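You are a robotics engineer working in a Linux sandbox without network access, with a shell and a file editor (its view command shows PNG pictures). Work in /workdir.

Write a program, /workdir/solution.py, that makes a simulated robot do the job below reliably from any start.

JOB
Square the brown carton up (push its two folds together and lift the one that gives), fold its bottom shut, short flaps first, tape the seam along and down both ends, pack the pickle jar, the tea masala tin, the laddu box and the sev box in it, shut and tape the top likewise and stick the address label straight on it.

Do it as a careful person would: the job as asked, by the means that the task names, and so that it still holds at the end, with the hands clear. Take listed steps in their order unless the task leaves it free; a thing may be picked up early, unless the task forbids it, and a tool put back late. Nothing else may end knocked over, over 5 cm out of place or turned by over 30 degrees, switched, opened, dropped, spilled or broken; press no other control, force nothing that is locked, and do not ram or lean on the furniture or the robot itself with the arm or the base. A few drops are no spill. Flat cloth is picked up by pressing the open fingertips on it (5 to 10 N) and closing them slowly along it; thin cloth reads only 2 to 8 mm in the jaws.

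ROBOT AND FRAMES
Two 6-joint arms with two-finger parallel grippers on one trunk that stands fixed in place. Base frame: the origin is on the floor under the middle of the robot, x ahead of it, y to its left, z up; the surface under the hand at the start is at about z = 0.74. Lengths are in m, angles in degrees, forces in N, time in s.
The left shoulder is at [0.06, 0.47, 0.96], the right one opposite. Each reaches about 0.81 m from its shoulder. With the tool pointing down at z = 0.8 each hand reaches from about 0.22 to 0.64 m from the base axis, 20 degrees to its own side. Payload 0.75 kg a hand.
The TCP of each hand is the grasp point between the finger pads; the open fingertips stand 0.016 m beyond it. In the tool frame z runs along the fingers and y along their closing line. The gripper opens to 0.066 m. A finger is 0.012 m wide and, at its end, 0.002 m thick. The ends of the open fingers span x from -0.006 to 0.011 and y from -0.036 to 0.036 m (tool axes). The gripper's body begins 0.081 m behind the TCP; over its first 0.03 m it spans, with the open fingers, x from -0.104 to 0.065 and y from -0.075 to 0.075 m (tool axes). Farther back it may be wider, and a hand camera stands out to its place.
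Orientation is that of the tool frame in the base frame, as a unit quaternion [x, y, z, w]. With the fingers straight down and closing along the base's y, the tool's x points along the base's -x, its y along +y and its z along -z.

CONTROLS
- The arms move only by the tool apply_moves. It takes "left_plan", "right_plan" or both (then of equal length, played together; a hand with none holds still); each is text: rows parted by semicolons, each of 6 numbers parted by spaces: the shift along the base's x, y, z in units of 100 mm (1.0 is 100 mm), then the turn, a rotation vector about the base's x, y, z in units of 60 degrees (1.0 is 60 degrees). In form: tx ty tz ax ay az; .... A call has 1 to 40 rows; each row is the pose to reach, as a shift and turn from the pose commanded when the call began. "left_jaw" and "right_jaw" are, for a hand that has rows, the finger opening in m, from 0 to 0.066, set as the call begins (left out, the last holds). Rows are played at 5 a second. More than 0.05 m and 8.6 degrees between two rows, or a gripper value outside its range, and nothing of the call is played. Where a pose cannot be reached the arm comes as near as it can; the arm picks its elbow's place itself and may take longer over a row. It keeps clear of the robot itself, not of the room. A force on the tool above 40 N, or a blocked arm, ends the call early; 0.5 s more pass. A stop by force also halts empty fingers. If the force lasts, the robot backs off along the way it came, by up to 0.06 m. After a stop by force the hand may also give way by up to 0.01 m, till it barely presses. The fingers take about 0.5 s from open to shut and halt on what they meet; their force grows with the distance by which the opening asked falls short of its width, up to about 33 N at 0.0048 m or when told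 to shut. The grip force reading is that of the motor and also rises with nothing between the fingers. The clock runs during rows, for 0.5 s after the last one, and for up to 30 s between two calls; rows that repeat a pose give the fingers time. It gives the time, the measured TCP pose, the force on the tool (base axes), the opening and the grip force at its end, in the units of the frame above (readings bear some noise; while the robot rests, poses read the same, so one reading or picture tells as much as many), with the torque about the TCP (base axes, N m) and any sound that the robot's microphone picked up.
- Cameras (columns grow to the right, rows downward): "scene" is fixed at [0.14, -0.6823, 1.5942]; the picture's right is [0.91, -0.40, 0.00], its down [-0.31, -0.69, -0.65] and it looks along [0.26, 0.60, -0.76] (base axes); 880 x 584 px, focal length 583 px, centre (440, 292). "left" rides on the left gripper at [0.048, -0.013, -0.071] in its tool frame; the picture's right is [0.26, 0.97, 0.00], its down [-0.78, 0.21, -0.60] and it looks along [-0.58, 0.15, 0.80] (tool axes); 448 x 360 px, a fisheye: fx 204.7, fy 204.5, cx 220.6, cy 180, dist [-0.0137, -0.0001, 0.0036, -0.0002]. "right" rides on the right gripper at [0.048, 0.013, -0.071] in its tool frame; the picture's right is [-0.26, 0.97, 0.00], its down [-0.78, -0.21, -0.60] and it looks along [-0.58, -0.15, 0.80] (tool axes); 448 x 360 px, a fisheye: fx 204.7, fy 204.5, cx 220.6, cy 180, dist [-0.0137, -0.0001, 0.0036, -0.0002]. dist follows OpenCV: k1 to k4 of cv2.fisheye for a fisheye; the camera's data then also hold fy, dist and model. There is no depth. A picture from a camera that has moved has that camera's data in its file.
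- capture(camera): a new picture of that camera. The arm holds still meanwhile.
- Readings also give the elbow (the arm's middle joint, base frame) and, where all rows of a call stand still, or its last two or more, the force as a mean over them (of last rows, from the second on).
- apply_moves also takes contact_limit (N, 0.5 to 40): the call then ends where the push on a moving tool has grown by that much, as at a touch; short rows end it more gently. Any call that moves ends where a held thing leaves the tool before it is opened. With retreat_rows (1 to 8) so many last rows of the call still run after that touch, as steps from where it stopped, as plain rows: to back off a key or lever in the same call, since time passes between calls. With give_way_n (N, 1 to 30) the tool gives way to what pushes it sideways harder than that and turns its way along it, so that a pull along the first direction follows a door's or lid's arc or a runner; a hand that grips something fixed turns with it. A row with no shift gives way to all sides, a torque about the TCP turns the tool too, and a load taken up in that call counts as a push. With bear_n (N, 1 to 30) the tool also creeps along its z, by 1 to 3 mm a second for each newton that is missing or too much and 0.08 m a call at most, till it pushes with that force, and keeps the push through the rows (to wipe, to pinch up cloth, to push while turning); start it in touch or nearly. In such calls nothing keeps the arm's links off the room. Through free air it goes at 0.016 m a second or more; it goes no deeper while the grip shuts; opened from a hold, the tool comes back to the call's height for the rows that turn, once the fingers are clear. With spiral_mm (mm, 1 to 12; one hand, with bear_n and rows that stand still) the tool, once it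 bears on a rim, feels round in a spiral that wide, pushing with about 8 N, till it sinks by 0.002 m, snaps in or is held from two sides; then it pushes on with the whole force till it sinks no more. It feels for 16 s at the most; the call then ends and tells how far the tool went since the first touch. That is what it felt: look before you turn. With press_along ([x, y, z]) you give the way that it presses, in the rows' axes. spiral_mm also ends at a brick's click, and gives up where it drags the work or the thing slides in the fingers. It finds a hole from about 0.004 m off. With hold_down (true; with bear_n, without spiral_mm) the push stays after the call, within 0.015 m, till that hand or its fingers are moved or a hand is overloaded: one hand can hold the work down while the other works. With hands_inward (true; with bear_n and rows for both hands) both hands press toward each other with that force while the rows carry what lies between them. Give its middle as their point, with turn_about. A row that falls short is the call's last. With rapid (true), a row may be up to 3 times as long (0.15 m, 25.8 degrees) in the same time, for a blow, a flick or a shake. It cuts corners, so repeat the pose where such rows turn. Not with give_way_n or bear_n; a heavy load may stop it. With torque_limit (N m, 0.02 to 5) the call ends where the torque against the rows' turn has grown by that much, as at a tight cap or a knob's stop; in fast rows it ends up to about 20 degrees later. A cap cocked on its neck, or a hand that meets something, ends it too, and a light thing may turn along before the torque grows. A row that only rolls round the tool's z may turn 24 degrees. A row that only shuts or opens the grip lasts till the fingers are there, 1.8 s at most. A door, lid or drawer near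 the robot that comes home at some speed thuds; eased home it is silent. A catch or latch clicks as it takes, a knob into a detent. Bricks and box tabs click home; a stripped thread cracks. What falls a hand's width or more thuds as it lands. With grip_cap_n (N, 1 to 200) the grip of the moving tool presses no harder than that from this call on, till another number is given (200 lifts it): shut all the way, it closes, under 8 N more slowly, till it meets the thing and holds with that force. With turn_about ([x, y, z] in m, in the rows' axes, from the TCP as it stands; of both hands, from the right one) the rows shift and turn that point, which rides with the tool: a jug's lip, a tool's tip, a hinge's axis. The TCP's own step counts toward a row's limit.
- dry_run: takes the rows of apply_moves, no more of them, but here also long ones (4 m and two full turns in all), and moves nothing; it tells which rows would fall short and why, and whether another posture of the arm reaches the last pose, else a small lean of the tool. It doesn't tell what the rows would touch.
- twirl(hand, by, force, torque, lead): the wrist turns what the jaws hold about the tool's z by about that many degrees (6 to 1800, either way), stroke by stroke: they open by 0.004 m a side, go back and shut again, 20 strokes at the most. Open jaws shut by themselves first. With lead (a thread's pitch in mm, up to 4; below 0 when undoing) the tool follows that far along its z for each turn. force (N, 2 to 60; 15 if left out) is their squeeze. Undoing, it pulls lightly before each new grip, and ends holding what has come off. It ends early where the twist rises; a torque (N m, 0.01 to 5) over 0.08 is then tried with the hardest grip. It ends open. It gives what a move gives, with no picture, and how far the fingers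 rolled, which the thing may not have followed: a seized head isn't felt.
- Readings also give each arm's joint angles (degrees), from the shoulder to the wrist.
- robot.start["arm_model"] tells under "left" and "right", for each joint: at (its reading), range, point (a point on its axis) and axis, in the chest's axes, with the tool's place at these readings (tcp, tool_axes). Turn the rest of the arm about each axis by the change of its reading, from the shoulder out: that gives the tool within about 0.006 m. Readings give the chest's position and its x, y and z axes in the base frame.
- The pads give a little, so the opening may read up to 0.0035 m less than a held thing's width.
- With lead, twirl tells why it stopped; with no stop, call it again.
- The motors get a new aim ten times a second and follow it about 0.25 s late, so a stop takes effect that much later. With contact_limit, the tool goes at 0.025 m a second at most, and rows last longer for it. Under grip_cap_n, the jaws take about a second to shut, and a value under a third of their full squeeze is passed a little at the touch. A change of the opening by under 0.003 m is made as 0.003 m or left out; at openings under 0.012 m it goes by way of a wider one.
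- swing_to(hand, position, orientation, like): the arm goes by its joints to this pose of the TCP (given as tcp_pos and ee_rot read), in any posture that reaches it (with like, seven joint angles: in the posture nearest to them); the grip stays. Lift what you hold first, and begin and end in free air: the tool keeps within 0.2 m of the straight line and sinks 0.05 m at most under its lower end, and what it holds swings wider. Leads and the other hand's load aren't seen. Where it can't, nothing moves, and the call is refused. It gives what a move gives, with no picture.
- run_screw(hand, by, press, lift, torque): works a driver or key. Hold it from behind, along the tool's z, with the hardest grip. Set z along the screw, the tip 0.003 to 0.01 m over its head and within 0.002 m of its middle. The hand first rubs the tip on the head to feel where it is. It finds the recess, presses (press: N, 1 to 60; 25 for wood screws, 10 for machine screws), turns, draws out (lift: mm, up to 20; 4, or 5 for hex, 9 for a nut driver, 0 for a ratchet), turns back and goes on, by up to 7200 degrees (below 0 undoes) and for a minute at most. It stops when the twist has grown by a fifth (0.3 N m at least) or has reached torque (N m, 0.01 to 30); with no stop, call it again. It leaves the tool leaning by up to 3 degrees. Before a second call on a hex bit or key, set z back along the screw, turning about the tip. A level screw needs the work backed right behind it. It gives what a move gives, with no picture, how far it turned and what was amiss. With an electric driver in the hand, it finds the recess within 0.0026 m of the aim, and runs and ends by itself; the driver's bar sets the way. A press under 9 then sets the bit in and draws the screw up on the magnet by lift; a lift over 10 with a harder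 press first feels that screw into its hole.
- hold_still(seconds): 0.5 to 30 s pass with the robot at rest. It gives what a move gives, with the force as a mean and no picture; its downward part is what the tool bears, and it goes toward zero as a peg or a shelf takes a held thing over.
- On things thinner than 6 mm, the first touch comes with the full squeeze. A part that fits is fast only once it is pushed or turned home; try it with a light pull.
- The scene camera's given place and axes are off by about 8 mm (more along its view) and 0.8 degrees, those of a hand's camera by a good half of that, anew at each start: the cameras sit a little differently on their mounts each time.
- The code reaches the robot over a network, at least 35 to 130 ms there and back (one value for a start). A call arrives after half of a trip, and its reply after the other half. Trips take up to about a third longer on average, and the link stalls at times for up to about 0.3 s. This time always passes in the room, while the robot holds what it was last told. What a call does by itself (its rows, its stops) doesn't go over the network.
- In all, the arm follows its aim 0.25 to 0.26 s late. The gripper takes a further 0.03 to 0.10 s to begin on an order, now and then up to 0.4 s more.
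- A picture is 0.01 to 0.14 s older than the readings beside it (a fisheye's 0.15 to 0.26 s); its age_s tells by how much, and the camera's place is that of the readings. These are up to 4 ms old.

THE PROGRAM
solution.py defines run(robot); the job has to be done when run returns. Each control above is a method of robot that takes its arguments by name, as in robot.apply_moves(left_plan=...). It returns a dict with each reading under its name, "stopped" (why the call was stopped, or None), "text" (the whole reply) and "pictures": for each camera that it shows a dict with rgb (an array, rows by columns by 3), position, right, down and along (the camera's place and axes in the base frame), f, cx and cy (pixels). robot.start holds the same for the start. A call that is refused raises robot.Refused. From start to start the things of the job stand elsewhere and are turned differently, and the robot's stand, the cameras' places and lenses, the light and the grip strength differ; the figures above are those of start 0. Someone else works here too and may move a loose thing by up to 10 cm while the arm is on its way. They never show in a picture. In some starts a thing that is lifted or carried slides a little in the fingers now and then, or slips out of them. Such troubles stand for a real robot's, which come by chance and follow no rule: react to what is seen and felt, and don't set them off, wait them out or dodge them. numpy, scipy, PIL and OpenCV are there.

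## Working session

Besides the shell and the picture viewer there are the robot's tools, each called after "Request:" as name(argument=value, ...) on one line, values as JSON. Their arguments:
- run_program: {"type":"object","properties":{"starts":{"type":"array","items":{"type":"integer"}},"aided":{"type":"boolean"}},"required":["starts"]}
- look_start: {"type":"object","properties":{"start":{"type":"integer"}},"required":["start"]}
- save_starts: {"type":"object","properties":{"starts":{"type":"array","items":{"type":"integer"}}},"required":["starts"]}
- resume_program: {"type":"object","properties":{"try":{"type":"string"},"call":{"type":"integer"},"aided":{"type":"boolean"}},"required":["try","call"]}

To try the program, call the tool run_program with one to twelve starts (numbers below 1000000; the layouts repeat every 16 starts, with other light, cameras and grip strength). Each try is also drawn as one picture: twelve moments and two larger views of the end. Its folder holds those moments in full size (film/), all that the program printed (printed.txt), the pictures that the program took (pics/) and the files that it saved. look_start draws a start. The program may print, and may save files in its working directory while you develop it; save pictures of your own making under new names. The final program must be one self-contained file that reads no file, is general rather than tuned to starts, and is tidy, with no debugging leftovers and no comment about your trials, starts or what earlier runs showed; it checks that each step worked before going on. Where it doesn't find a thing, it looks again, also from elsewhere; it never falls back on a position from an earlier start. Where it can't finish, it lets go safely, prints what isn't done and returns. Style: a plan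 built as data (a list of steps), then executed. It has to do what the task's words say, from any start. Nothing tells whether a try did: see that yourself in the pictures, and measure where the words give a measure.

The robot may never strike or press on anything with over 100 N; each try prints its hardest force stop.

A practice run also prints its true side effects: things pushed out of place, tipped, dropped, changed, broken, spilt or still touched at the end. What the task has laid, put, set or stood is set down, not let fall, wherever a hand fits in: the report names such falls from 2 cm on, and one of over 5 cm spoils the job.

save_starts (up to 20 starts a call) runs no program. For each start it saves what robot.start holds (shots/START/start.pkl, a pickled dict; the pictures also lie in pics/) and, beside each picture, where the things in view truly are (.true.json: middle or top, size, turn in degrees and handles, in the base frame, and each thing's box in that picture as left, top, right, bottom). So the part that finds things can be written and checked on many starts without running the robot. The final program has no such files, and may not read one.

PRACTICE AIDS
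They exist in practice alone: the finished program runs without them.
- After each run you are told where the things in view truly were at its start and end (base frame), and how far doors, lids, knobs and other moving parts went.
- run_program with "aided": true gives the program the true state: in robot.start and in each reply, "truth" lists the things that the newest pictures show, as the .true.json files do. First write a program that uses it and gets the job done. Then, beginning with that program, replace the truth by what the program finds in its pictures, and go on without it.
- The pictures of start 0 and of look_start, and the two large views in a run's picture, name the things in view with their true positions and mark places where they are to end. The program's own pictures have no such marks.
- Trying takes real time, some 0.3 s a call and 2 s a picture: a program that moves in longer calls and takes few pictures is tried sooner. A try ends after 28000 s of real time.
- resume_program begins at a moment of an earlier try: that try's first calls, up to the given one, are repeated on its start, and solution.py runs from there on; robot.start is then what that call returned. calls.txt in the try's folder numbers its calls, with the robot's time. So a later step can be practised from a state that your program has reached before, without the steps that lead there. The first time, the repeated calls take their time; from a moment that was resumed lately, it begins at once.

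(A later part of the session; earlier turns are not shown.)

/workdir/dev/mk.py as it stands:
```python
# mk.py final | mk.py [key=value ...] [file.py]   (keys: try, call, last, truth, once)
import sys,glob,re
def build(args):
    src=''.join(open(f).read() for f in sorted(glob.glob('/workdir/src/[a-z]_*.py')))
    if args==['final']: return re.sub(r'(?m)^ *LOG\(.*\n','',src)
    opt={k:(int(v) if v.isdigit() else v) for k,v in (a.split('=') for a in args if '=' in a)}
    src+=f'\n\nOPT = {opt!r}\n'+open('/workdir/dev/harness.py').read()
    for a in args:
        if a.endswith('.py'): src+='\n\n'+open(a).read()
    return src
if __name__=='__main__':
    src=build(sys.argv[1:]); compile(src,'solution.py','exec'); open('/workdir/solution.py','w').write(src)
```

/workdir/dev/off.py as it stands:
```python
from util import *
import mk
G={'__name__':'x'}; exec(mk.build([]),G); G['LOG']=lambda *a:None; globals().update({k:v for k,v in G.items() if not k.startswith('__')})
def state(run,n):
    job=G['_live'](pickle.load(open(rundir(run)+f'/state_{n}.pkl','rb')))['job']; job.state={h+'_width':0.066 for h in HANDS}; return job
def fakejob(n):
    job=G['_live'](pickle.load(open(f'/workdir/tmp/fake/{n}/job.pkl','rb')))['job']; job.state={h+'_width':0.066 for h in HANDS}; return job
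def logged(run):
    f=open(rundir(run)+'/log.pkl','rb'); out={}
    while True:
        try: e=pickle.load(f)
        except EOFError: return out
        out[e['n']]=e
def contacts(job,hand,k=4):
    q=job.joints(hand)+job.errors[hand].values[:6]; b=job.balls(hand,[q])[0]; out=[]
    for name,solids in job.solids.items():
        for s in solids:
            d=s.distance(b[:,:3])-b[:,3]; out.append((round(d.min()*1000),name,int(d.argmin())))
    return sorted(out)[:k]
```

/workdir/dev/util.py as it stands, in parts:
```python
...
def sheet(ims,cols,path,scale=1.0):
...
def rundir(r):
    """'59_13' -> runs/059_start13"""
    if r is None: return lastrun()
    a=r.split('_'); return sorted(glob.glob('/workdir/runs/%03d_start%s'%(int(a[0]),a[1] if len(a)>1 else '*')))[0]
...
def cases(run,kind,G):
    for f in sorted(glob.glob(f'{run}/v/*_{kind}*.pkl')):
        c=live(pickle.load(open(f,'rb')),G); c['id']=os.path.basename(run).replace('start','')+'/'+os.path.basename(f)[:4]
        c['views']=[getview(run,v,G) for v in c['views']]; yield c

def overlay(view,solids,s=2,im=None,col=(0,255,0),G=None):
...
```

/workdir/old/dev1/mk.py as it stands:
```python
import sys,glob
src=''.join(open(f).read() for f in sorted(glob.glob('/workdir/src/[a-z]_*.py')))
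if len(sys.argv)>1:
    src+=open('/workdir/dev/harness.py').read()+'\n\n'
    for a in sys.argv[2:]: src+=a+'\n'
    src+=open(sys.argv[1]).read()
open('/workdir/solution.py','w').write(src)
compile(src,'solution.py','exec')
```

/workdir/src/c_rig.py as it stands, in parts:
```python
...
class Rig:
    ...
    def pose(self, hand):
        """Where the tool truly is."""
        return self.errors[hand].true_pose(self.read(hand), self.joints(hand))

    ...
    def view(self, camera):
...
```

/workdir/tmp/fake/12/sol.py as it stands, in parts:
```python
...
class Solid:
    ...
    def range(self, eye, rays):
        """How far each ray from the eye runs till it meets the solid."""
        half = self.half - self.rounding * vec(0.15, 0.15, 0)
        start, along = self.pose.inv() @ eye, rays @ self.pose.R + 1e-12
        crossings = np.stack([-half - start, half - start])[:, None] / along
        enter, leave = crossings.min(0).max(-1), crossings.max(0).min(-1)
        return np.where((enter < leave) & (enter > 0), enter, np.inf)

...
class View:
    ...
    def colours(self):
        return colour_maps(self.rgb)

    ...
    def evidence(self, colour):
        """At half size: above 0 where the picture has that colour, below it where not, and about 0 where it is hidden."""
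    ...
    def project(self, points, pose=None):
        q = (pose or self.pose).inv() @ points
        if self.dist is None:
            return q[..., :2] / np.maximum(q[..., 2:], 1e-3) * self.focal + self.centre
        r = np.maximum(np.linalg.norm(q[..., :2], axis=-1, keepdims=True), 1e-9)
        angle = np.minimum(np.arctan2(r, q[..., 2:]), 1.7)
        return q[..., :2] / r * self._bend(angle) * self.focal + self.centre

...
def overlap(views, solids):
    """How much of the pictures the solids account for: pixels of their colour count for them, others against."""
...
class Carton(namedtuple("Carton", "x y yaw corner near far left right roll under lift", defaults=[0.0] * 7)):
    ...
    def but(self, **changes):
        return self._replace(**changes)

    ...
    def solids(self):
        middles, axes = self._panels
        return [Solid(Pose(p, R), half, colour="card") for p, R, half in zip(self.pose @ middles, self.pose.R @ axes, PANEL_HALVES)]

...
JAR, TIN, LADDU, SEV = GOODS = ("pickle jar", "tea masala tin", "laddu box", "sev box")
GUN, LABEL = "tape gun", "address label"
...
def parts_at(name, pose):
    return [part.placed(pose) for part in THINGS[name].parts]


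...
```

View /workdir/tmp/a.png

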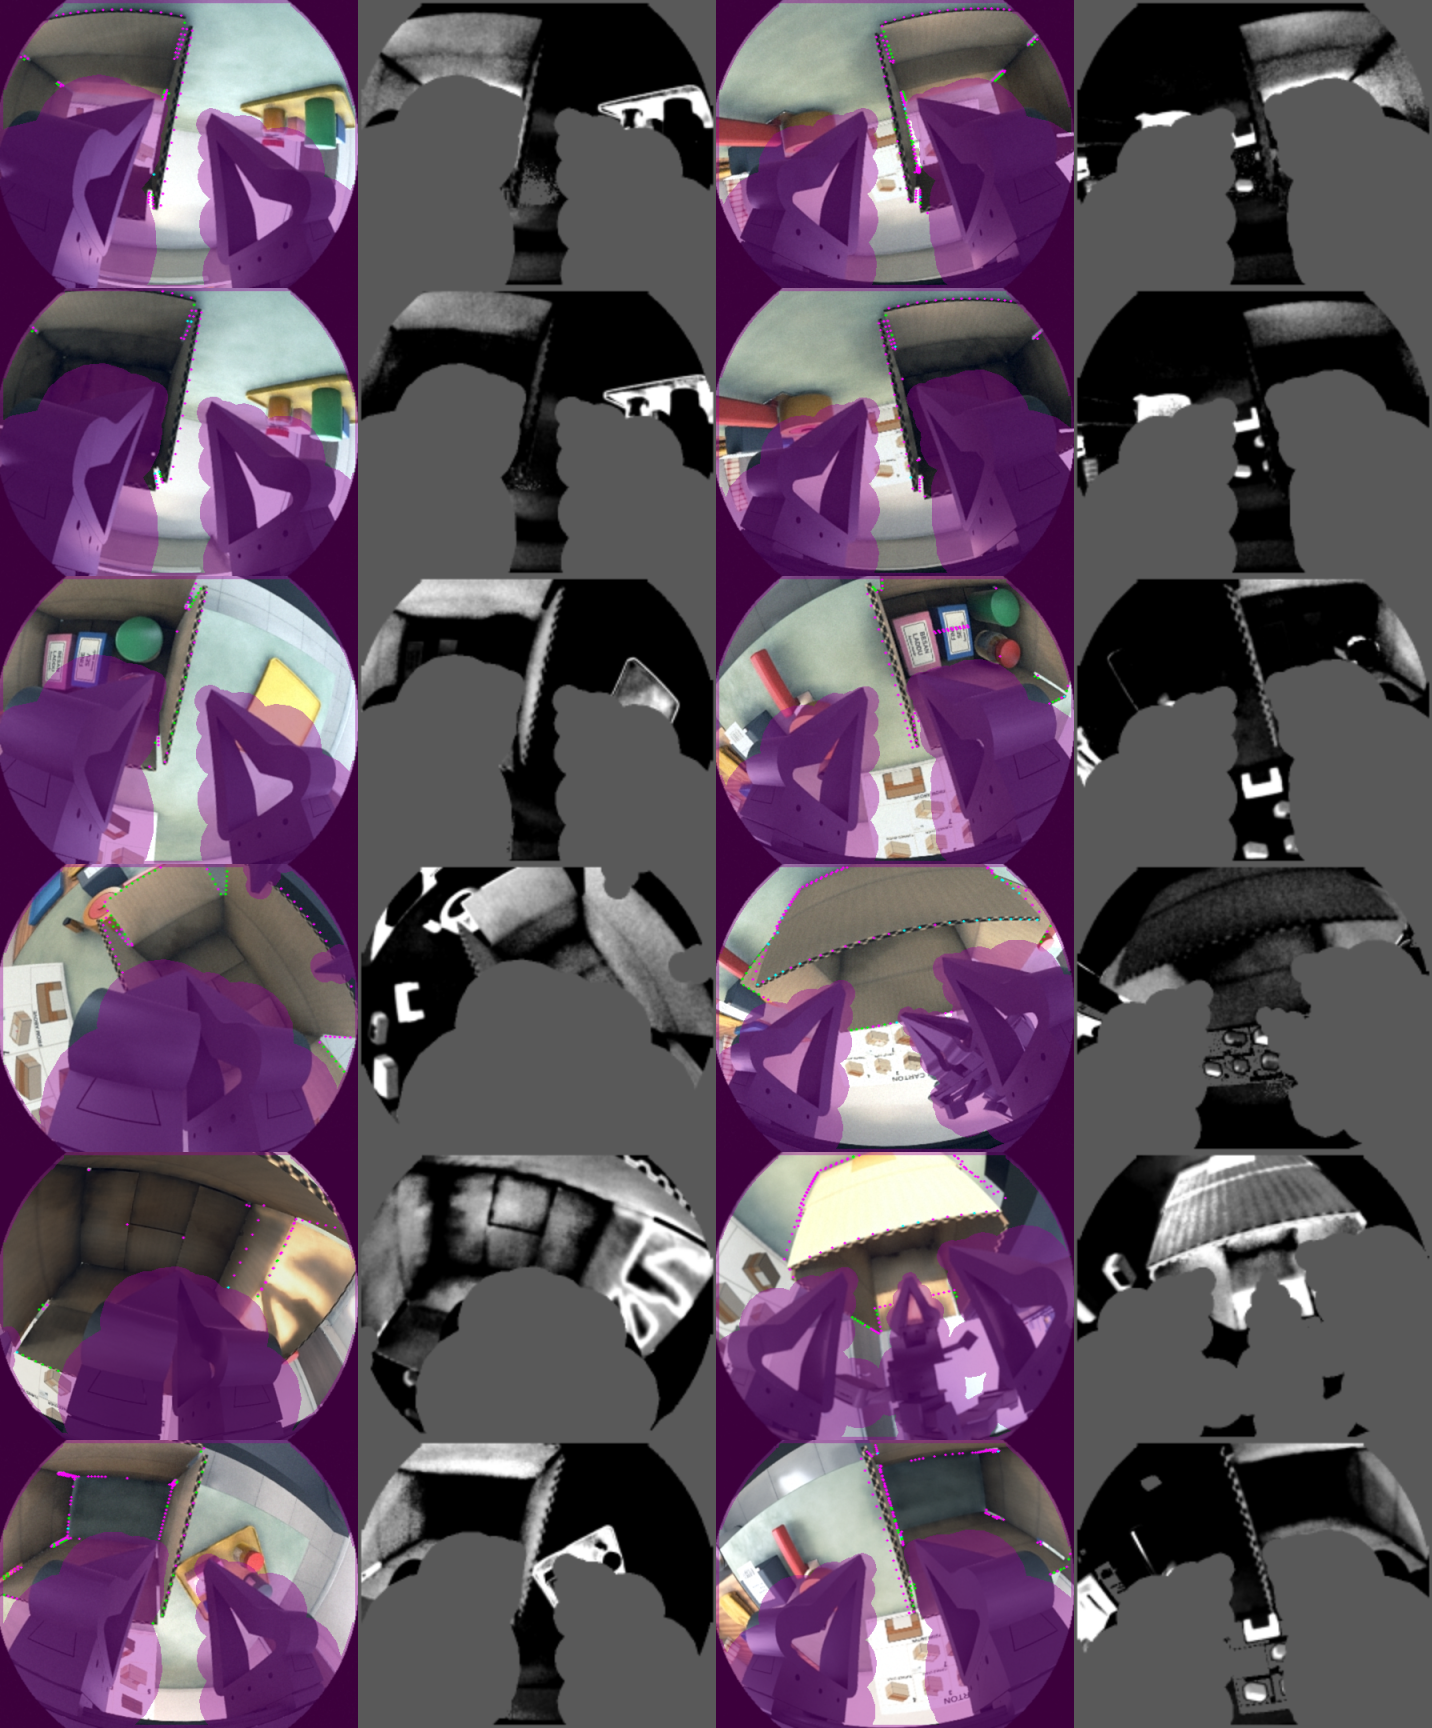

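```bash
cd /workdir; cat > /tmp/t.py <<'EOF'
from off import *
def bare(view, solids):
    painted=np.zeros(view.hidden.shape,np.uint8)
    for s in solids:
        g=np.array(list(product(np.linspace(-1,1,7),[0],np.linspace(-1,1,4))))
        px=view.project(s.pose@(g*s.half)).reshape(7,4,2)
        for i in range(6):
            for j in range(3):
                q=np.array([px[i,j],px[i+1,j],px[i+1,j+1],px[i,j+1]])
                if np.ptp(q,axis=0).max()<200: cv2.fillConvexPoly(painted,np.clip(q,-3e3,3e3).round().astype(np.int32),1)
    inside=(cv2.erode(painted,np.ones((15,15),np.uint8))>0)&(view.hidden==0)
    lev=view.rgb[...,1]; 
    table=(view.colours['table']>0.5)&(lev>0.7*np.percentile(lev[view.hidden==0],80))
    return (table&inside).sum(), inside.sum()
rows=[]
for r in ['78_%d'%s for s in (0,2,3,6,7,10,11,12)]:
    run=rundir(r); steps=[(int(l.split('[')[1].split(']')[0]),int(l.split()[1])) for l in open(run+'/log.txt') if l.startswith('== ') and l.split()[1].isdigit()]
    for c in cases(run,'track',G):
        if not c['rigid']: continue
        n=c['views'][-1].n; st=[i for k,i in steps if k<n][-1]; g=c['guesses'][0]
        f=lambda K: (lambda a:a[0]/(a[1]+3000))(np.sum([bare(v,K.solids()) for v in c['views']],0))
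        moved=[[f(g.but(x=g.x+d*np.cos(a),y=g.y+d*np.sin(a))) for a in np.arange(8)*np.pi/4] for d in (0.03,0.06)]
        rows.append((st,r,n,f(g),np.array(moved)))
for st in sorted({r[0] for r in rows}):
    R=[r for r in rows if r[0]==st]; M=np.array([r[4] for r in R])
    print(st,len(R),'still',np.sort([round(r[3],2) for r in R])[-5:],'det>.12',(M>0.12).mean((0,2)).round(2),'>.06',(M>0.06).mean((0,2)).round(2))
EOF
cd dev; time PYTHONPATH=/workdir/dev:$PYTHONPATH python3 /tmp/t.py
```

```text
2 11 still [0. 0. 0. 0. 0.] det>.12 [0.06 0.38] >.06 [0.22 0.61]
3 16 still [0.   0.   0.   0.02 0.03] det>.12 [0.09 0.5 ] >.06 [0.42 0.73]
4 10 still [0.   0.   0.   0.01 0.01] det>.12 [0.34 0.59] >.06 [0.7  0.76]
5 9 still [0.  0.  0.  0.  0.1] det>.12 [0.22 0.51] >.06 [0.42 0.62]
6 11 still [0. 0. 0. 0. 0.] det>.12 [0.   0.15] >.06 [0.07 0.36]
8 2 still [0.   0.39] det>.12 [0.5 0.5] >.06 [0.5  0.75]
9 6 still [0. 0. 0. 0. 0.] det>.12 [0.  0.4] >.06 [0.4  0.71]
10 6 still [0.01 0.01 0.02 0.03 0.2 ] det>.12 [0.17 0.38] >.06 [0.46 0.77]
11 2 still [0. 0.] det>.12 [0. 0.] >.06 [0.   0.25]
12 2 still [0. 0.] det>.12 [0. 0.] >.06 [0.   0.25]
13 2 still [0.03 0.07] det>.12 [0.12 0.5 ] >.06 [0.75 0.88]
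14 2 still [0.04 0.11] det>.12 [0.12 0.25] >.06 [0.5  0.69]
15 2 still [0.06 0.14] det>.12 [0.5  0.56] >.06 [0.94 1.  ]
17 3 still [0.01 0.01 0.02] det>.12 [0.38 0.5 ] >.06 [0.38 0.62]
18 1 still [0.04] det>.12 [0.   0.75] >.06 [0.88 0.88]
19 3 still [0.06 0.06 0.06] det>.12 [0.75 0.75] >.06 [1. 1.]
20 1 still [0.03] det>.12 [0.25 0.75] >.06 [0.75 0.88]
21 1 still [0.01] det>.12 [0.   0.38] >.06 [0.25 0.5 ]
real	0m11.892s
user	0m11.643s
sys	0m0.436s
```

```bash
cd /workdir; grep -h "find.*gun" runs/078_start3/log.txt | head -6; W=150 dev/lg 78 10 | sed -n '/== 10/,$p' | grep track;  W=150 dev/lg 78 7 | grep "find\|held" | cut -c1-110; cat src/g_things.py; cat dev/t_find.py
```

```text
  find [40] tape gun [ 615. -406.] 0.3 q0.74 0.9s err [14. -2.] 0.3
  find [155] tape gun [ 603. -423.] -9.0 q0.71 0.4s err [  2. -19.] -9.0
  find [157] tape gun [ 616. -404.] 0.9 q0.78 0.1s err [15. -0.] 0.9
  find [167] tape gun [ 603. -423.] -9.1 q0.72 0.2s err [  2. -19.] -9.1
  find [169] tape gun [ 616. -405.] 0.7 q0.73 0.1s err [15. -1.] 0.7
  find [179] tape gun [ 602. -425.] -10.1 q0.75 0.2s err [  1. -21.] -10.1
  track [291] (390 11 -86.2 th90.7 n-9 f6 l51 r0 R0) q0.14 0.2s true (367 -14 -91.3 th90.1 n1 f3 l-0 r-1 R0)
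  track [299] (370 -15 -90.6 th90.3 n0 f6 l54 r3 R0) q0.55 1.6s true (368 -13 -91.3 th90.1 n1 f3 l-0 r-1 R0)
  track [302] (390 -10 -84.4 th90.3 n0 f6 l54 r3 R0) q0.12 0.3s true (368 -14 -91.3 th90.1 n1 f3 l-0 r-1 R0)
  track [310] (370 -14 -90.3 th90.4 n0 f6 l54 r3 R0) q0.59 1.7s true (368 -13 -91.3 th90.1 n1 f3 l-0 r-1 R0)
  track [313] (284 229 -63.8 th90.4 n0 f6 l54 r3 R0) q0.13 0.3s true (368 -14 -91.3 th90.1 n1 f3 l-0 r-1 R0)
  track [319] (370 -14 -90.8 th90.0 n0 f6 l54 r-39 R0) q0.50 1.4s true (367 -13 -91.6 th90.1 n1 f3 l-42 r-44 R0)
  track [327] (370 -13 -90.4 th89.3 n0 f6 l51 r-39 R0) q0.55 1.3s true (367 -13 -91.6 th90.1 n1 f3 l-42 r-44 R0)
  track [330] (351 -24 -82.1 th89.3 n0 f6 l51 r-39 R0) q0.10 0.2s true (367 -13 -91.6 th90.1 n1 f3 l-42 r-44 R0)
  track [336] (369 -15 -90.7 th89.8 n0 f6 l72 r-42 R0) q0.52 1.4s true (367 -13 -91.6 th90.1 n1 f3 l-47 r-49 R0)
  track [344] (369 -15 -90.5 th89.9 n0 f6 l57 r-42 R0) q0.57 1.4s true (367 -13 -91.6 th90.1 n1 f3 l-47 r-49 R0)
  track [347] (368 -13 -87.9 th89.9 n0 f6 l57 r-42 R0) q0.35 0.2s true (367 -13 -91.6 th90.1 n1 f3 l-47 r-49 R0)
  track [353] (369 -15 -90.9 th90.1 n-6 f6 l72 r-42 R0) q0.45 1.4s true (367 -13 -91.6 th90.1 n1 f3 l-47 r-49 R0)
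== 0 find the flat carton [0] sim 0 real 0
== 1 find the other things [32] sim 49 real 68
  find [36] pickle jar [454. 308.] -4.6 q0.77 0.2s err [2. 1.] 1.4
  find [36] tea masala tin [363. 329.] -0.7 q1.00 0.2s err [ 4. -2.] 19.3
  find [36] laddu box [825. 755.] 127.5 q0.00 0.3s err [348. 348.] -41.5
  find [38] laddu box [ 570. 1087.] 22.5 q0.00 0.1s err [ 93. 680.] 33.5
  find [42] laddu box [799. -27.] 45.0 q0.00 0.4s err [ 322. -434.] 56.0
  find [44] laddu box [990. 605.] -30.0 q0.00 0.2s err [513. 198.] -19.0
  find [48] laddu box [480. 409.] 166.9 q0.80 0.3s err [3. 2.] -2.1
  find [50] laddu box [480. 407.] -11.4 q0.97 0.2s err [3. 0.] -0.4
  find [36] sev box [386. 428.] -15.3 q0.67 0.3s err [ 2. -3.] -4.3
  find [54] tape gun [ 576. -339.] 2.5 q0.70 0.9s err [ 6. -2.] -0.5
  find [54] address label [ 413. -459.] 3.7 q0.82 0.7s err [ 1. -1.] -0.3
  find [195] tape gun [ 577. -337.] 4.5 q0.75 0.2s err [8. 1.] 1.5
  find [197] tape gun [ 575. -341.] 2.3 q0.76 0.1s err [ 6. -4.] -0.7
  held [202] tape gun [-1. -1.  1.  0. -0. -0.] q0.90 true [-6.  1.  4.  0. -2. -0.]
  held [204] tape gun [ 0.  0.  1.  0. -0.  0.] q0.79 true [-2. -2.  3.  0. -2. -0.]
  held [221] tape gun [ -1. -12.   0.  -1.   0.  -4.] q0.93 true [-5. -8.  1.  0. -1. -3.]
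  find [226] tape gun [ 578. -351.] -0.1 q0.73 0.2s err [ 6. -2.] -0.1
  find [316] pickle jar [455. 307.] -15.2 q0.84 0.1s err [3. 0.] -9.2
  find [318] pickle jar [456. 308.] -15.5 q0.42 0.0s err [4. 1.] -9.5
  find [332] tea masala tin [363. 330.] 13.8 q1.00 0.1s err [ 4. -1.] 33.8
  find [334] tea masala tin [363. 329.] 34.1 q0.97 0.0s err [ 4. -2.] 54.1
  find [348] laddu box [482. 408.] 168.7 q0.90 0.1s err [5. 1.] -0.3
  find [350] laddu box [480. 405.] 168.6 q0.96 0.0s err [ 3. -2.] -0.4
  find [364] sev box [389. 430.] -11.7 q0.63 0.1s err [ 5. -1.] -0.7
  find [366] sev box [387. 433.] -11.4 q0.91 0.1s err [3. 2.] -0.4
  find [383] pickle jar [416.  59.] 35.4 q0.78 0.1s err [ 5. -1.] -62.6
  find [383] tea masala tin [345.  60.] 15.7 q0.97 0.1s err [ 4. -1.] -38.3
  find [383] laddu box [377. -77.] 86.9 q0.77 0.1s err [ 1. -5.] -2.1
  find [383] sev box [375. -14.] 87.5 q0.96 0.1s err [ 4. -1.] -0.5
  find [487] tape gun [ 575. -356.] -2.7 q0.76 0.2s err [ 3. -7.] -2.7
  find [489] tape gun [ 578. -351.] 0.0 q0.67 0.1s err [ 6. -2.] 0.0
  held [494] tape gun [-0. -1. -1.  0.  0. -0.] q0.86 true [-5.  4.  2. -0. -1.  1.]
  held [496] tape gun [ 0. -1.  2. -0. -1. -0.] q0.86 true [-2. -1.  4.  0. -2. -0.]
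  held [513] tape gun [ 3. -5. -1. -1.  0. -1.] q0.72 true [-6. -9. -0.  0. -1. -4.]
  find [518] tape gun [ 578. -359.] -2.9 q0.77 0.2s err [ 8. -2.] 0.1
  find [528] address label [ 412. -459.] 3.9 q0.92 0.1s err [ 0. -1.] -0.1
  find [530] address label [ 418. -457.] 3.1 q0.77 0.0s err [6. 1.] -0.9


# ---------------------------------------------------------------- the other things

JAR, TIN, LADDU, SEV = GOODS = ("pickle jar", "tea masala tin", "laddu box", "sev box")
GUN, LABEL = "tape gun", "address label"
TRAY = TABLE + 0.004
LABEL_SIZE = vec(0.114, 0.076, 0.0006)

# The hand that looks after a thing, the height of its frame at rest, the turns it may have and its parts from the bottom up.
Thing = namedtuple("Thing", "hand level yaws parts")
THINGS = {
    JAR: Thing("left", TRAY + 0.036, [0], [drum((0, 0, 0), 0.026, 0.072), drum((0, 0, 0.029), 0.0225, 0.014, "red")]),
    TIN: Thing("left", TRAY + 0.035, [0], [drum((0, 0, 0), 0.028, 0.07), drum((0, 0, 0.03), 0.028, 0.01, "green")]),
    LADDU: Thing("left", TRAY + 0.02, [0, 60, 120], [block((0, 0, 0), (0.05, 0.085, 0.04), "pink")]),
    SEV: Thing("left", TRAY + 0.0225, [0, 60, 120], [block((0, 0, 0), (0.045, 0.08, 0.045), "blue")]),
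    GUN: Thing("right", TABLE + 0.029, [-30, -10, 10, 30], [
        block((-0.02, 0.008, 0), (0.066, 0.042, 0.052)), block((-0.11, 0.04, -0.027), (0.16, 0.06, 0.004)),
        Solid(Pose((-0.235, 0.034, -0.001), turn(Y, 90)), (0.014, 0.011, 0.065), 0.006, "red"),
        drum((-0.11, 0.0605, 0), 0.052, 0.048, "orange"), drum((-0.11, 0.0605, 0.0235), 0.0365, 0.002, "red")]),
    LABEL: Thing("right", TABLE + 0.075, [-30, -10, 10, 30], [
        block((-0.03, 0, -0.004), (0.008, 0.1, 0.006)), block((0.0275, 0, -0.038), (0.107, 0.117, 0.074), "slate"),
        block((0, 0, 0), LABEL_SIZE, "white")]),
}
ZONES = {"left": ((0.46, 0.33), (0.2, 0.26)), "right": ((0.48, -0.38), (0.26, 0.26))}


def parts_at(name, pose):
    return [part.placed(pose) for part in THINGS[name].parts]


def find_thing(views, name, near=None, reach=0.12):
    """Where a thing rests, within reach of a pose or anywhere on its side of the table, and how well it fits there."""
    thing = THINGS[name]

    def score(values):
        return overlap(views, parts_at(name, flat_pose(*values, thing.level)))
    middle, half = (near.p, (reach, reach)) if near else ZONES[thing.hand]
    grid = product(*(middle[i] + np.arange(-half[i], half[i] + 0.001, 0.02) for i in (0, 1)),
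                   thing.yaws if reach else [heading(near.R[:, 0])])
    rough = max((climb(score, start, (0.015, 0.015, 15)) for start in sorted(grid, key=score)[-4:]), key=lambda c: c[1])[0]
    values, quality = fit_edges(views, lambda values: parts_at(name, flat_pose(*values)), (*rough, thing.level),
                                vec(0.01, 0.01, 10, 0.003))
    return flat_pose(*values[:3], np.clip(values[3], thing.level - 0.007, thing.level + 0.005)), quality


def find_held(view, name, expected, pivot, spread):
    """The pose of a thing in the hand, given how far it may have shifted in its own axes and turned about a point of it."""
    def pose(values):
        return expected @ Pose(pivot).nudged(values) @ Pose(-pivot)
    rough = climb(lambda values: overlap([view], parts_at(name, pose(values))) - 3 * np.sum((values / spread) ** 2),
                  np.zeros(6), spread)[0]
    values, quality = fit_edges([view], lambda values: parts_at(name, pose(values)), rough, spread)
    return pose(values), quality


def find_table_edge(views):
    """A point of the table's front edge and the direction from it across the table."""
    edge = []
    for view in views:
        table, points = from_above(view, view.colours["table"] * (1 - view.hidden), TABLE, (0.29, 0.0), (0.13, 0.4), 0.004)
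        seen = from_above(view, 1.0 - view.hidden, TABLE, (0.29, 0.0), (0.13, 0.4), 0.004)[0] > 0.99
        for column, shown, line in zip(table.T > 0.5, seen.T, points.swapaxes(0, 1)):
            first = int(np.argmax(np.convolve(column, np.ones(5), "valid") == 5))
            if first > 3 and shown[first - 4:first].all():
                edge.append(line[first])
    if len(edge) < 20:
        return None
    edge = np.array(edge)
    lines = [Pose(point, turn(Z, yaw)) for point in edge[::4] for yaw in np.arange(-20, 20.1, 2)]
    return max(lines, key=lambda line: (np.abs((edge - line.p) @ line.R[:, 0]) < 0.005).sum())
# t_find.py run[/n,n] ...: re-run find_thing on kept cases, draw overlays
from off import *
ims=[]
for a in sys.argv[1:]:
    r,_,ns=a.partition('/')
    for c in cases(rundir(r),'find',G):
        if ns and int(c['id'][-4:]) not in map(int,ns.split(',')): continue
        P,q=G['_find'](c['views'],c['name'],c['near'],c.get('reach',0.12)); t=c['truth']
        print(c['id'],c['name'],(P.p*1000).round(),round(heading(P.R[:,0]),1),'q%.2f'%q, '' if t is None else ('err',((P.p-t.p)*1000).round()[:2],round(wrap(heading(P.R[:,0])-heading(t.R[:,0]),180),1)))
        for v in c['views']:
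            im=overlay(v,parts_at(c['name'],P),2,G=G); m=((v.project(P.p)*2).astype(int)).clip((200,160),(696,560)); ims.append(im[m[1]-160:m[1]+160,m[0]-200:m[0]+200])
sheet(ims,4 if len(ims)>6 else 3,'/workdir/tmp/a.png')
```

```bash
cd /workdir; cat > /tmp/t.py <<'EOF'
from off import *
ims=[]
run=rundir('78_3')
for c in cases(run,'find',G):
    if c['views'][-1].n in (155,157):
        v=c['views'][0]; ims.append(overlay(v,parts_at(GUN,c['found']),1,G=G))
        e=np.dstack([cv2.resize(np.clip((v.evidence(k)+0.7)/1.7*255,0,255).astype(np.uint8),(448,360)) for k in ('red','orange','orange')]); ims.append(e)
run=rundir('78_7')
for c in cases(run,'find',G):
    if c['name']==LADDU and c['views'][-1].n in (36,48):
        v=c['views'][0]; ims.append(v.rgb); e=cv2.resize(np.clip((v.evidence('pink')+0.7)/1.7*255,0,255).astype(np.uint8),(448,360)); ims.append(np.dstack([e]*3))
run=rundir('78_10')
for c in cases(run,'track',G):
    if c['views'][-1].n in (299,319):
        for v in c['views']: ims.append(overlay(v,c['found'].solids(),1,G=G))
        print(G['fmt'](c['guesses'][0]))
sheet(ims,4,'/workdir/tmp/a.png')
EOF
cd dev; PYTHONPATH=/workdir/dev:$PYTHONPATH python3 /tmp/t.py; cd ..;  W=150 dev/lg 78 10 | sed -n '/== 9/,/== 10/p' | grep "track.* [12]\..s"
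```

```text
(370 -14 -90.8 th90.7 n-9 f6 l51 r0 R0)
(370 -14 -90.3 th90.4 n0 f6 l-52 r-52 R0)
  track [288] (370 -14 -90.8 th90.7 n-9 f6 l51 r0 R0) q0.48 1.6s true (368 -13 -91.3 th90.1 n1 f3 l-0 r-1 R0)
```

View /workdir/tmp/a.png

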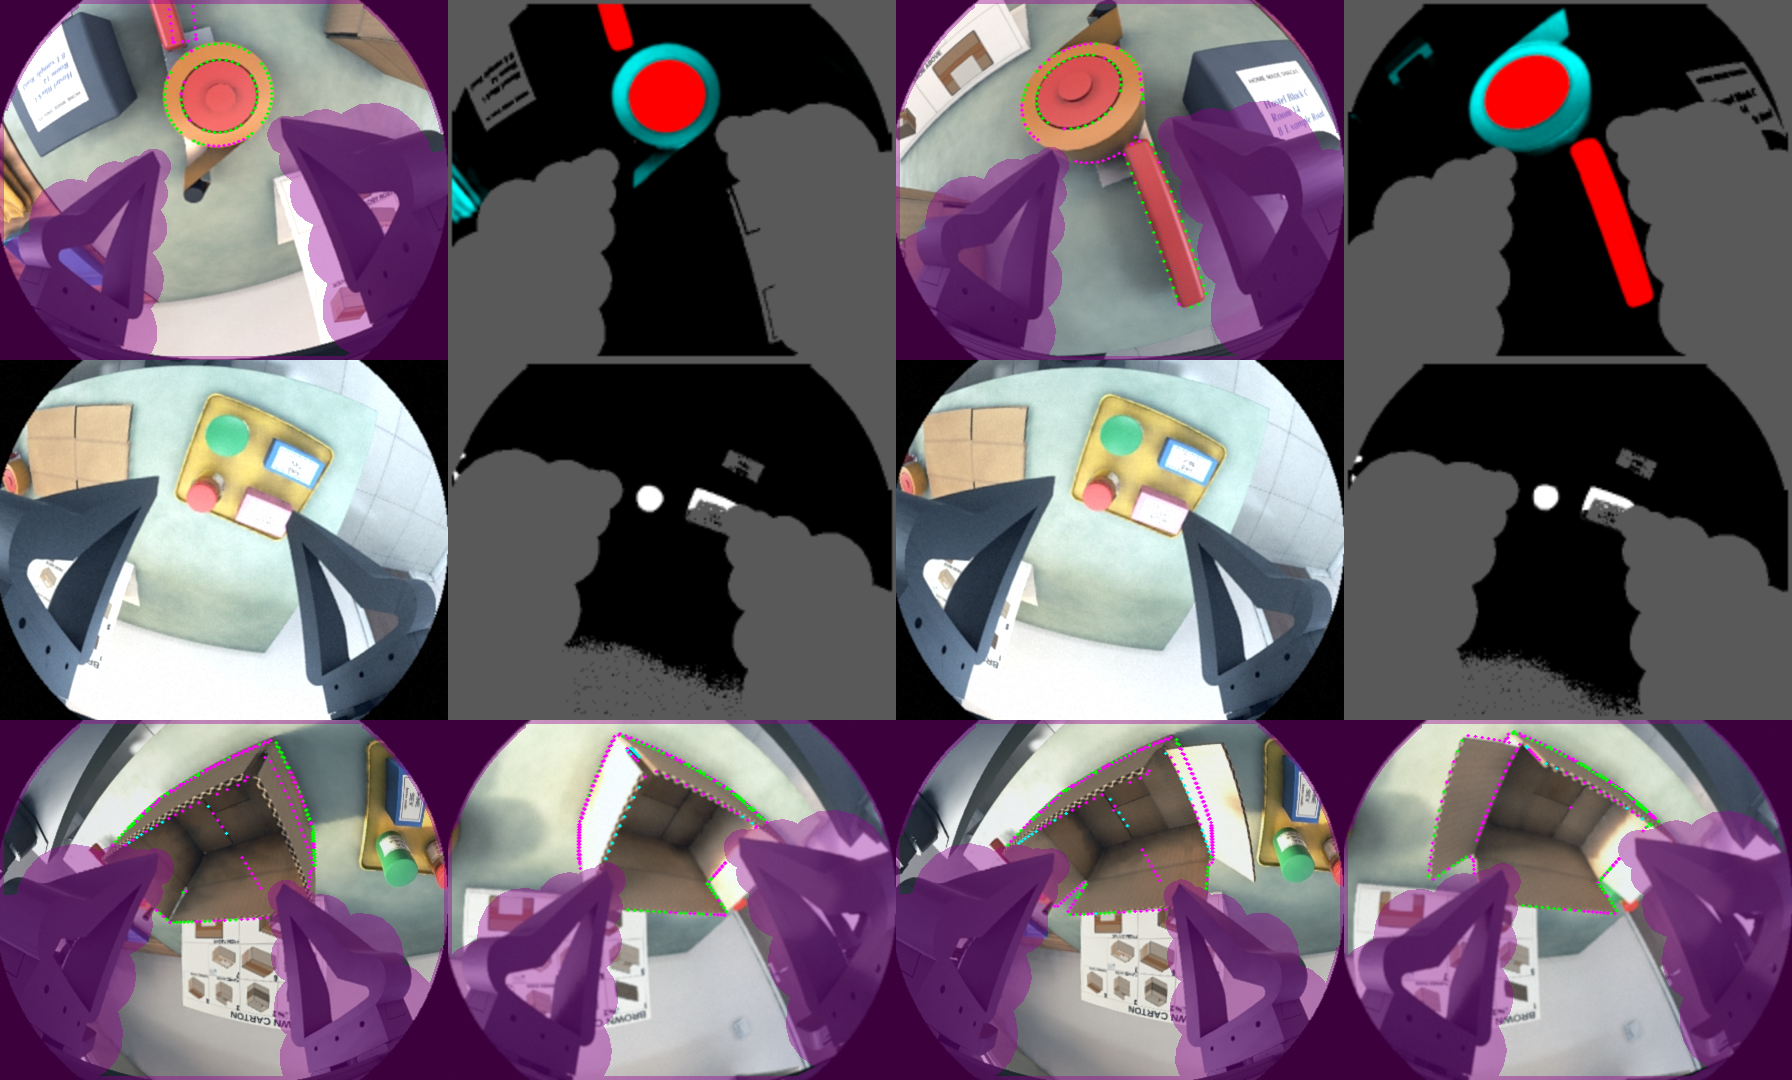

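```bash
cd /workdir; cat > /tmp/t.py <<'EOF'
from off import *
run=rundir('78_10')
c=[c for c in cases(run,'track',G) if c['views'][-1].n==319][0]
v,w=c['views']
for vv,pts in ((v,[(310,60),(325,100),(340,130),(330,40),(150,40),(200,220),(100,240)]),(w,[(100,50),(250,30),(60,120),(280,150),(300,170)])):
    for x,y in pts: print((x,y),vv.rgb[y-1:y+2,x-1:x+2].reshape(-1,3).mean(0).round(), round(float(vv.colours['card'][y,x]),2))
c=[c for c in cases(run,'track',G) if c['views'][-1].n==299][0]; w=c['views'][1]
for x,y in [(150,80),(145,120)]: print((x,y),w.rgb[y-1:y+2,x-1:x+2].reshape(-1,3).mean(0).round(), round(float(w.colours['card'][y,x]),2))
run=rundir('78_7')
c=[c for c in cases(run,'find',G) if c['name']==LADDU][0]
ims=[]
for v in c['views']:
    m=v.project(c['truth'].p).astype(int); im=v.rgb[max(m[1]-45,0):m[1]+45,m[0]-60:m[0]+60]; ims.append(cv2.resize(im,(480,360),interpolation=cv2.INTER_NEAREST))
    e=cv2.resize(np.clip((v.evidence('pink')+0.7)/1.7*255,0,255).astype(np.uint8),(448,360))[max(m[1]-45,0):m[1]+45,m[0]-60:m[0]+60]; ims.append(cv2.resize(np.dstack([e]*3),(480,360),interpolation=cv2.INTER_NEAREST))
    print(overlap([v],parts_at(LADDU,c['truth'])))
sheet(ims,4,'/workdir/tmp/a.png')
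EOF
cd dev; PYTHONPATH=/workdir/dev:$PYTHONPATH python3 /tmp/t.py; cat t_ev.py t_fl.py t_fv.py
```

```text
(310, 60) [238. 242. 231.] 0.05
(325, 100) [238. 242. 239.] 0.0
(340, 130) [238. 241. 238.] 0.0
(330, 40) [223. 219. 208.] 0.15
(150, 40) [228. 234. 217.] 0.1
(200, 220) [229. 228. 219.] 0.09
(100, 240) [28. 36. 47.] 0.0
(100, 50) [222. 226. 198.] 0.13
(250, 30) [199. 209. 188.] 0.0
(60, 120) [147. 158. 147.] 0.0
(280, 150) [234. 241. 241.] 0.0
(300, 170) [189. 198. 189.] 0.0
(150, 80) [245. 252. 251.] 0.0
(145, 120) [244. 251. 247.] 0.0
34.03602
-115.64946
# t_ev.py [p] runs... : tracker on kept cases (p: also from displaced guesses); summary of quality for right and wrong fits
from util import *
import time, multiprocessing as mp
cv2.setNumThreads(1)
G=load_src(); G['LOG']=print; globals().update(G)
def fmt(c): return '(%4.0f %4.0f %6.1f th%5.1f n%3.0f f%3.0f l%3.0f r%3.0f R%.0f)' % (c.x * 1000, c.y * 1000, *c[2:9]) if c else ''
P='p' in sys.argv
def work(run):
    out=[]; seen=set(); rng=np.random.default_rng(1)
    for c in cases(run,'track',G):
        t=c['truth']
        if t is None or len(c['views'])>2: continue
        key=tuple(np.round(np.array(t[:9])/(0.004,0.004,2,3,6,6,6,6,1)))+(c.get('rigid'),)
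        if key in seen: continue
        seen.add(key); rigid=c.get('rigid',False)
        guess=t if c['guesses'][0].pose.gap(t.pose)[0]>0.03 else c['guesses'][0]
        if guess is t and min(t[4:8])>85: guess=t.shut()
        if P:
            a=rng.uniform(0,6.3); guess=guess.but(x=guess.x+0.09*np.cos(a),y=guess.y+0.09*np.sin(a),yaw=guess.yaw+rng.uniform(-30,30))
        K,q=track_carton(c['views'],[guess],rigid)
        e=np.abs(np.array(K[:8])-t[:8])/(0.016,0.016,3,5,15,15,15,15)
        if t.roll: e[4:]*=0.5
        out.append((c['id'],q,e.max(),fmt(K),fmt(t),rigid,np.array(K[:8])-t[:8]))
    return out
if __name__=='__main__':
    runs=[r for a in sys.argv[1:] if a not in 'pv' for r in sorted(glob.glob('/workdir/runs/%03d_start*'%int(a)))]
    res=sum(mp.Pool(2).map(work,runs,1),[])
    good=np.array([r[1] for r in res if r[2]<1]); bad=np.array([r[1] for r in res if r[2]>=1])
    print(len(good),'right: q',np.percentile(good,[0,5,25,50,75]).round(2),len(bad),'wrong: q',np.sort(bad).round(2)[::-1][:25])
    D=[]
    for run in {r[0][:-5] for r in res}:
        d=np.array([r[6] for r in res if r[0][:-5]==run and r[2]<1]).reshape(-1,8)
        if len(d)>2: d[:,:2]-=np.median(d[:,:2],0); D.append(d)
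    print('rms',(np.sqrt((np.concatenate(D)**2).mean(0))*[1000,1000,1,1,1,1,1,1]).round(2))
    if 'v' in sys.argv:
      for r in sorted(res,key=lambda r:r[1])[:0 if P else 6]+sorted([r for r in res if r[2]>=1],key=lambda r:-r[1])[:10]: print(r[0],'q%.2f e%.1f'%r[1:3],*r[3:6])
# t_fl.py runs... : flap angles of standing cartons, with the kept guesses and with blind ones
from util import *
import time, multiprocessing as mp
cv2.setNumThreads(1)
G=load_src(); G['LOG']=print; globals().update(G)
def work(run):
    out=[]; seen=set()
    for c in cases(run,'track',G):
        t=c['truth']
        if t is None or len(c['views'])!=2 or t.roll or c.get('rigid') or c['guesses'][0].is_shut or min(t[4:8])>80 or c['guesses'][0].pose.gap(t.pose)[0]>0.03: continue
        key=tuple(np.round(np.array(t[:9])/(0.004,0.004,2,3,6,6,6,6,1)))
        if key in seen: continue
        seen.add(key); t0=time.time(); r=[]
        for gs in (c['guesses'],[c['guesses'][0].but(near=0.,far=0.,left=0.,right=0.)]):
            K,q=track_carton(c['views'],gs); r.append(np.array(K[4:8])-t[4:8])
        out.append((c['id'],np.array(t[4:8]),*r,(time.time()-t0)/2))
    return out
if __name__=='__main__':
    runs=[r for a in sys.argv[1:] for r in sorted(glob.glob('/workdir/runs/%03d_start*'%int(a)))]
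    res=sum(mp.Pool(2).map(work,runs,1),[])
    print(len(res),'cases; time',np.mean([r[4] for r in res]).round(2),'bad',[sum(np.abs(r[k]).max()>10 for r in res) for k in (2,3)],'median',np.median(np.abs([r[2] for r in res]),0).round(1))
    for r in res:
        if max(np.abs(r[2]).max(),np.abs(r[3]).max())>10: print(r[0],*[x.round().astype(int) for x in r[1:4]])
# t_fv.py runs...: find_thing on all kept cases; summary per thing
from off import *
import multiprocessing as mp
cv2.setNumThreads(1)
def work(run):
    out=[]
    for c in cases(run,'find',G):
        t=c['truth']
        if t is None: continue
        near=c['near']
        if near is not None and c['name'] in (LABEL,GUN) and c.get('reach',0.12)==0: near=t
        P,q=G['_find'](c['views'],c['name'],near,c.get('reach',0.12))
        e=np.r_[(P.p-t.p)[:2]*1000,0 if c['name'] in (JAR,TIN) else wrap(heading(P.R[:,0])-heading(t.R[:,0]),360 if c['name'] in (LABEL,GUN) else 180)]
        out.append((c['id'],c['name'],q,e,len(c['views'])))
    return out
runs=[r for a in sys.argv[1:] for r in sorted(glob.glob('/workdir/runs/%03d_start*'%int(a)))]
res=sum(mp.Pool(2).map(work,runs,1),[])
for name in THINGS:
    R=[r for r in res if r[1]==name]; ok=[np.hypot(*r[3][:2])<19 and abs(r[3][2])<4 for r in R]
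    print(name,sum(ok),'right q',np.percentile([r[2] for r,o in zip(R,ok) if o],[0,10,50]).round(2),'wrong',[(r[0],round(r[2],2),r[3].round().tolist()) for r,o in zip(R,ok) if not o][:8])
    print('    low',[(r[0],round(r[2],2),r[4]) for r,o in zip(R,ok) if o and r[2]<0.45])
```

View /workdir/tmp/a.png

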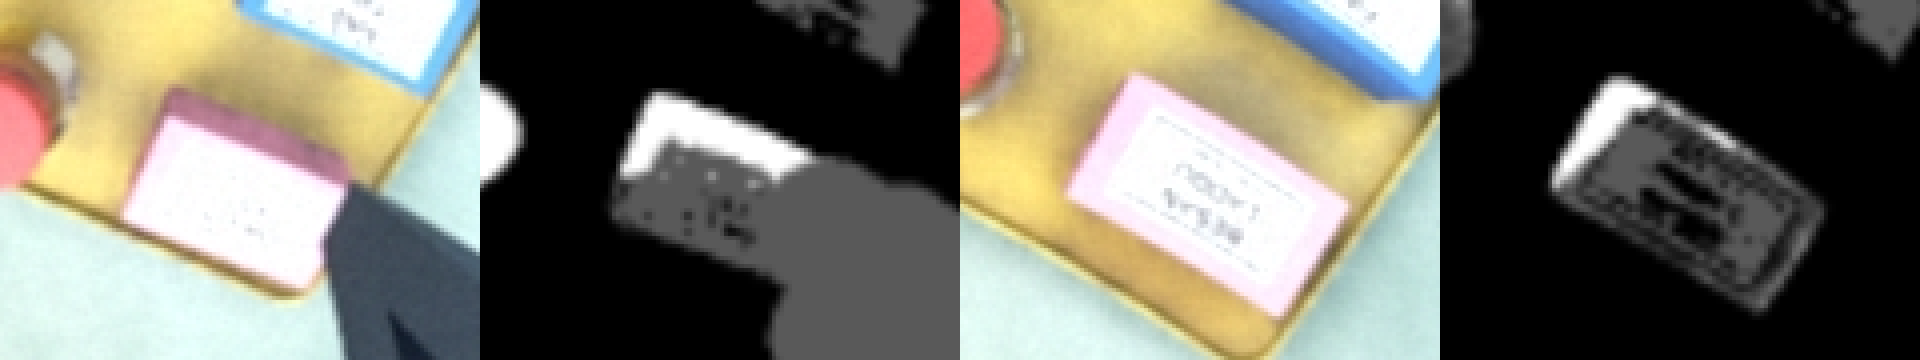

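```bash
cd /workdir/dev; sed -i "s/if t is None or len(c\['views'\])>2: continue/if t is None or len(c['views'])>2 or c.get('rigid') != ('r' in sys.argv): continue/; s/not in 'pv'/not in 'pvr'/" t_ev.py; (time python3 t_ev.py v 76 78; python3 t_fl.py 73 76 78) 2>&1 | cut -c1-190
```

```text
134 right: q [0.5  0.55 0.63 0.69 0.74] 4 wrong: q [0.59 0.55 0.5  0.48]
rms [1.25 1.08 0.67 0.94 2.31 3.75 2.21 2.16]
078_10/0288 q0.48 e3.4 ( 370  -14  -90.8 th 90.7 n -9 f  6 l 51 r  0 R0) ( 368  -13  -91.3 th 90.1 n  1 f  3 l -0 r -1 R0) False
076_4/0130 q0.50 e0.8 ( 389   10  -87.4 th 88.7 n-12 f  6 l  0 r  0 R0) ( 388    9  -89.2 th 90.9 n  0 f  0 l  1 r -1 R0) False
078_10/0319 q0.50 e6.4 ( 370  -14  -90.8 th 90.0 n  0 f  6 l 54 r-39 R0) ( 367  -13  -91.6 th 90.1 n  1 f  3 l-42 r-44 R0) False
078_10/0112 q0.51 e0.4 ( 437  -12  -90.9 th 89.3 n  0 f  0 l  0 r  0 R90) ( 439  -11  -92.1 th 89.9 n  0 f -0 l  0 r  0 R90) False
078_6/0143 q0.51 e1.0 ( 422  -73  -27.6 th 88.9 n 51 f 66 l 84 r 87 R0) ( 420  -59  -27.7 th 89.2 n 53 f 51 l 88 r 87 R0) False
078_7/0229 q0.52 e0.4 ( 389  -75  -24.9 th 90.0 n 90 f 90 l 90 r 90 R0) ( 382  -74  -26.1 th 90.5 n 90 f 90 l 90 r 90 R0) False
076_2/0149 q0.59 e1.1 ( 443   53  -64.7 th  1.3 n  9 f-32 l -0 r -0 R90) ( 448   55  -64.2 th  2.0 n  0 f  0 l  0 r  0 R90) False
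078_10/0336 q0.55 e6.7 ( 369  -13  -90.8 th 90.1 n  0 f  6 l 54 r-45 R0) ( 367  -13  -91.6 th 90.1 n  1 f  3 l-47 r-49 R0) False
078_10/0319 q0.50 e6.4 ( 370  -14  -90.8 th 90.0 n  0 f  6 l 54 r-39 R0) ( 367  -13  -91.6 th 90.1 n  1 f  3 l-42 r-44 R0) False
078_10/0288 q0.48 e3.4 ( 370  -14  -90.8 th 90.7 n -9 f  6 l 51 r  0 R0) ( 368  -13  -91.3 th 90.1 n  1 f  3 l -0 r -1 R0) False

real	0m54.628s
user	1m34.385s
sys	0m0.458s
78 cases; time 1.16 bad [np.int64(8), np.int64(26)] median [1.4 1.9 1.6 1.4]
073_1/0276 [-44 -42 -44 -47] [-1  0  2  2] [38 15 50 44]
073_1/0320 [-12   2  -3   0] [ 0  1 -3  0] [15 -8 -3  0]
073_1/0354 [51 48 87 87] [ -3   3  -3 -12] [-3  3 -3  3]
076_0/0118 [-1 -1 76 76] [ 1  1 -1 -1] [ -2   1 -55  14]
076_4/0130 [ 0  0  1 -1] [-12   6  -1   1] [-9  6 -1  1]
076_5/0114 [-2 -2 75 74] [-2  2  0  1] [ -2   2 -51  16]
076_5/0144 [-1 -1 79 82] [-2 -2 -1 -1] [ -5  -2 -55 -76]
076_5/0161 [53 52 87 87] [-2 14  0  3] [  1  -1  -9 -87]
076_5/0227 [  0   1 -45 -47] [0 5 0 2] [-15  -4  36  -7]
076_5/0234 [-47 -46 -45 -47] [-1 -5  0  2] [ 23  16  27 -28]
076_5/0317 [-47 -46 -44 -46] [-1 -8  2  1] [  5   7  48 -23]
076_5/0358 [-10  -3 -44 -46] [1 3 2 1] [  1   3  -1 -11]
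076_9/0189 [ 3 21 76 87] [ -3   0 -22   0] [ 0  0 -8  0]
076_9/0206 [51 52 88 88] [  0  -4 -10  -4] [  0  -4 -16  -4]
078_0/0140 [53 47 88 88] [-5 10 -1  2] [-17  25  -1 -37]
078_10/0156 [-1 -1 78 71] [1 1 3 1] [ -2   1 -51   1]
078_10/0175 [52 49 87 87] [-1 -1  0  0] [-85  -1 -84 -33]
078_10/0288 [ 1  3  0 -1] [-10   3  51   1] [-10   3  51   1]
078_10/0319 [  1   3 -42 -44] [-1  3 96  5] [ -1   3 120  23]
078_10/0336 [  1   3 -47 -49] [ -1   3 119   7] [ -1   3 125  22]
078_11/0163 [53 51 87 87] [-2  0 -9 -6] [37  0  3  3]
078_3/0134 [-1 -1 72 72] [ 1 -2 -3  0] [ -2  -2 -54   3]
078_3/0153 [53 51 88 88] [-2  3 -1  2] [-17  18  -7 -49]
078_6/0124 [-1 -1 71 73] [-2  4 -5 -1] [ -2   4 -56 -55]
078_6/0143 [53 51 88 87] [-2 15 -4  0] [-8  0 -4  3]
078_7/0163 [-1 -1 74 75] [ 1  1 -2  0] [ -5   1 -56 -18]
078_7/0193 [53 50 87 88] [-2  4 -3 -7] [-5 19  3 -4]
078_7/0293 [  1   1 -47 -46] [-4  5  2  2] [-16  20  47 -28]
078_7/0313 [-44 -43 -47 -46] [ 0 -2  2  1] [ 24   4  80 -20]
078_7/0414 [ -9   2 -47 -46] [ 0  4 -1  4] [ 3  1 47 25]
```

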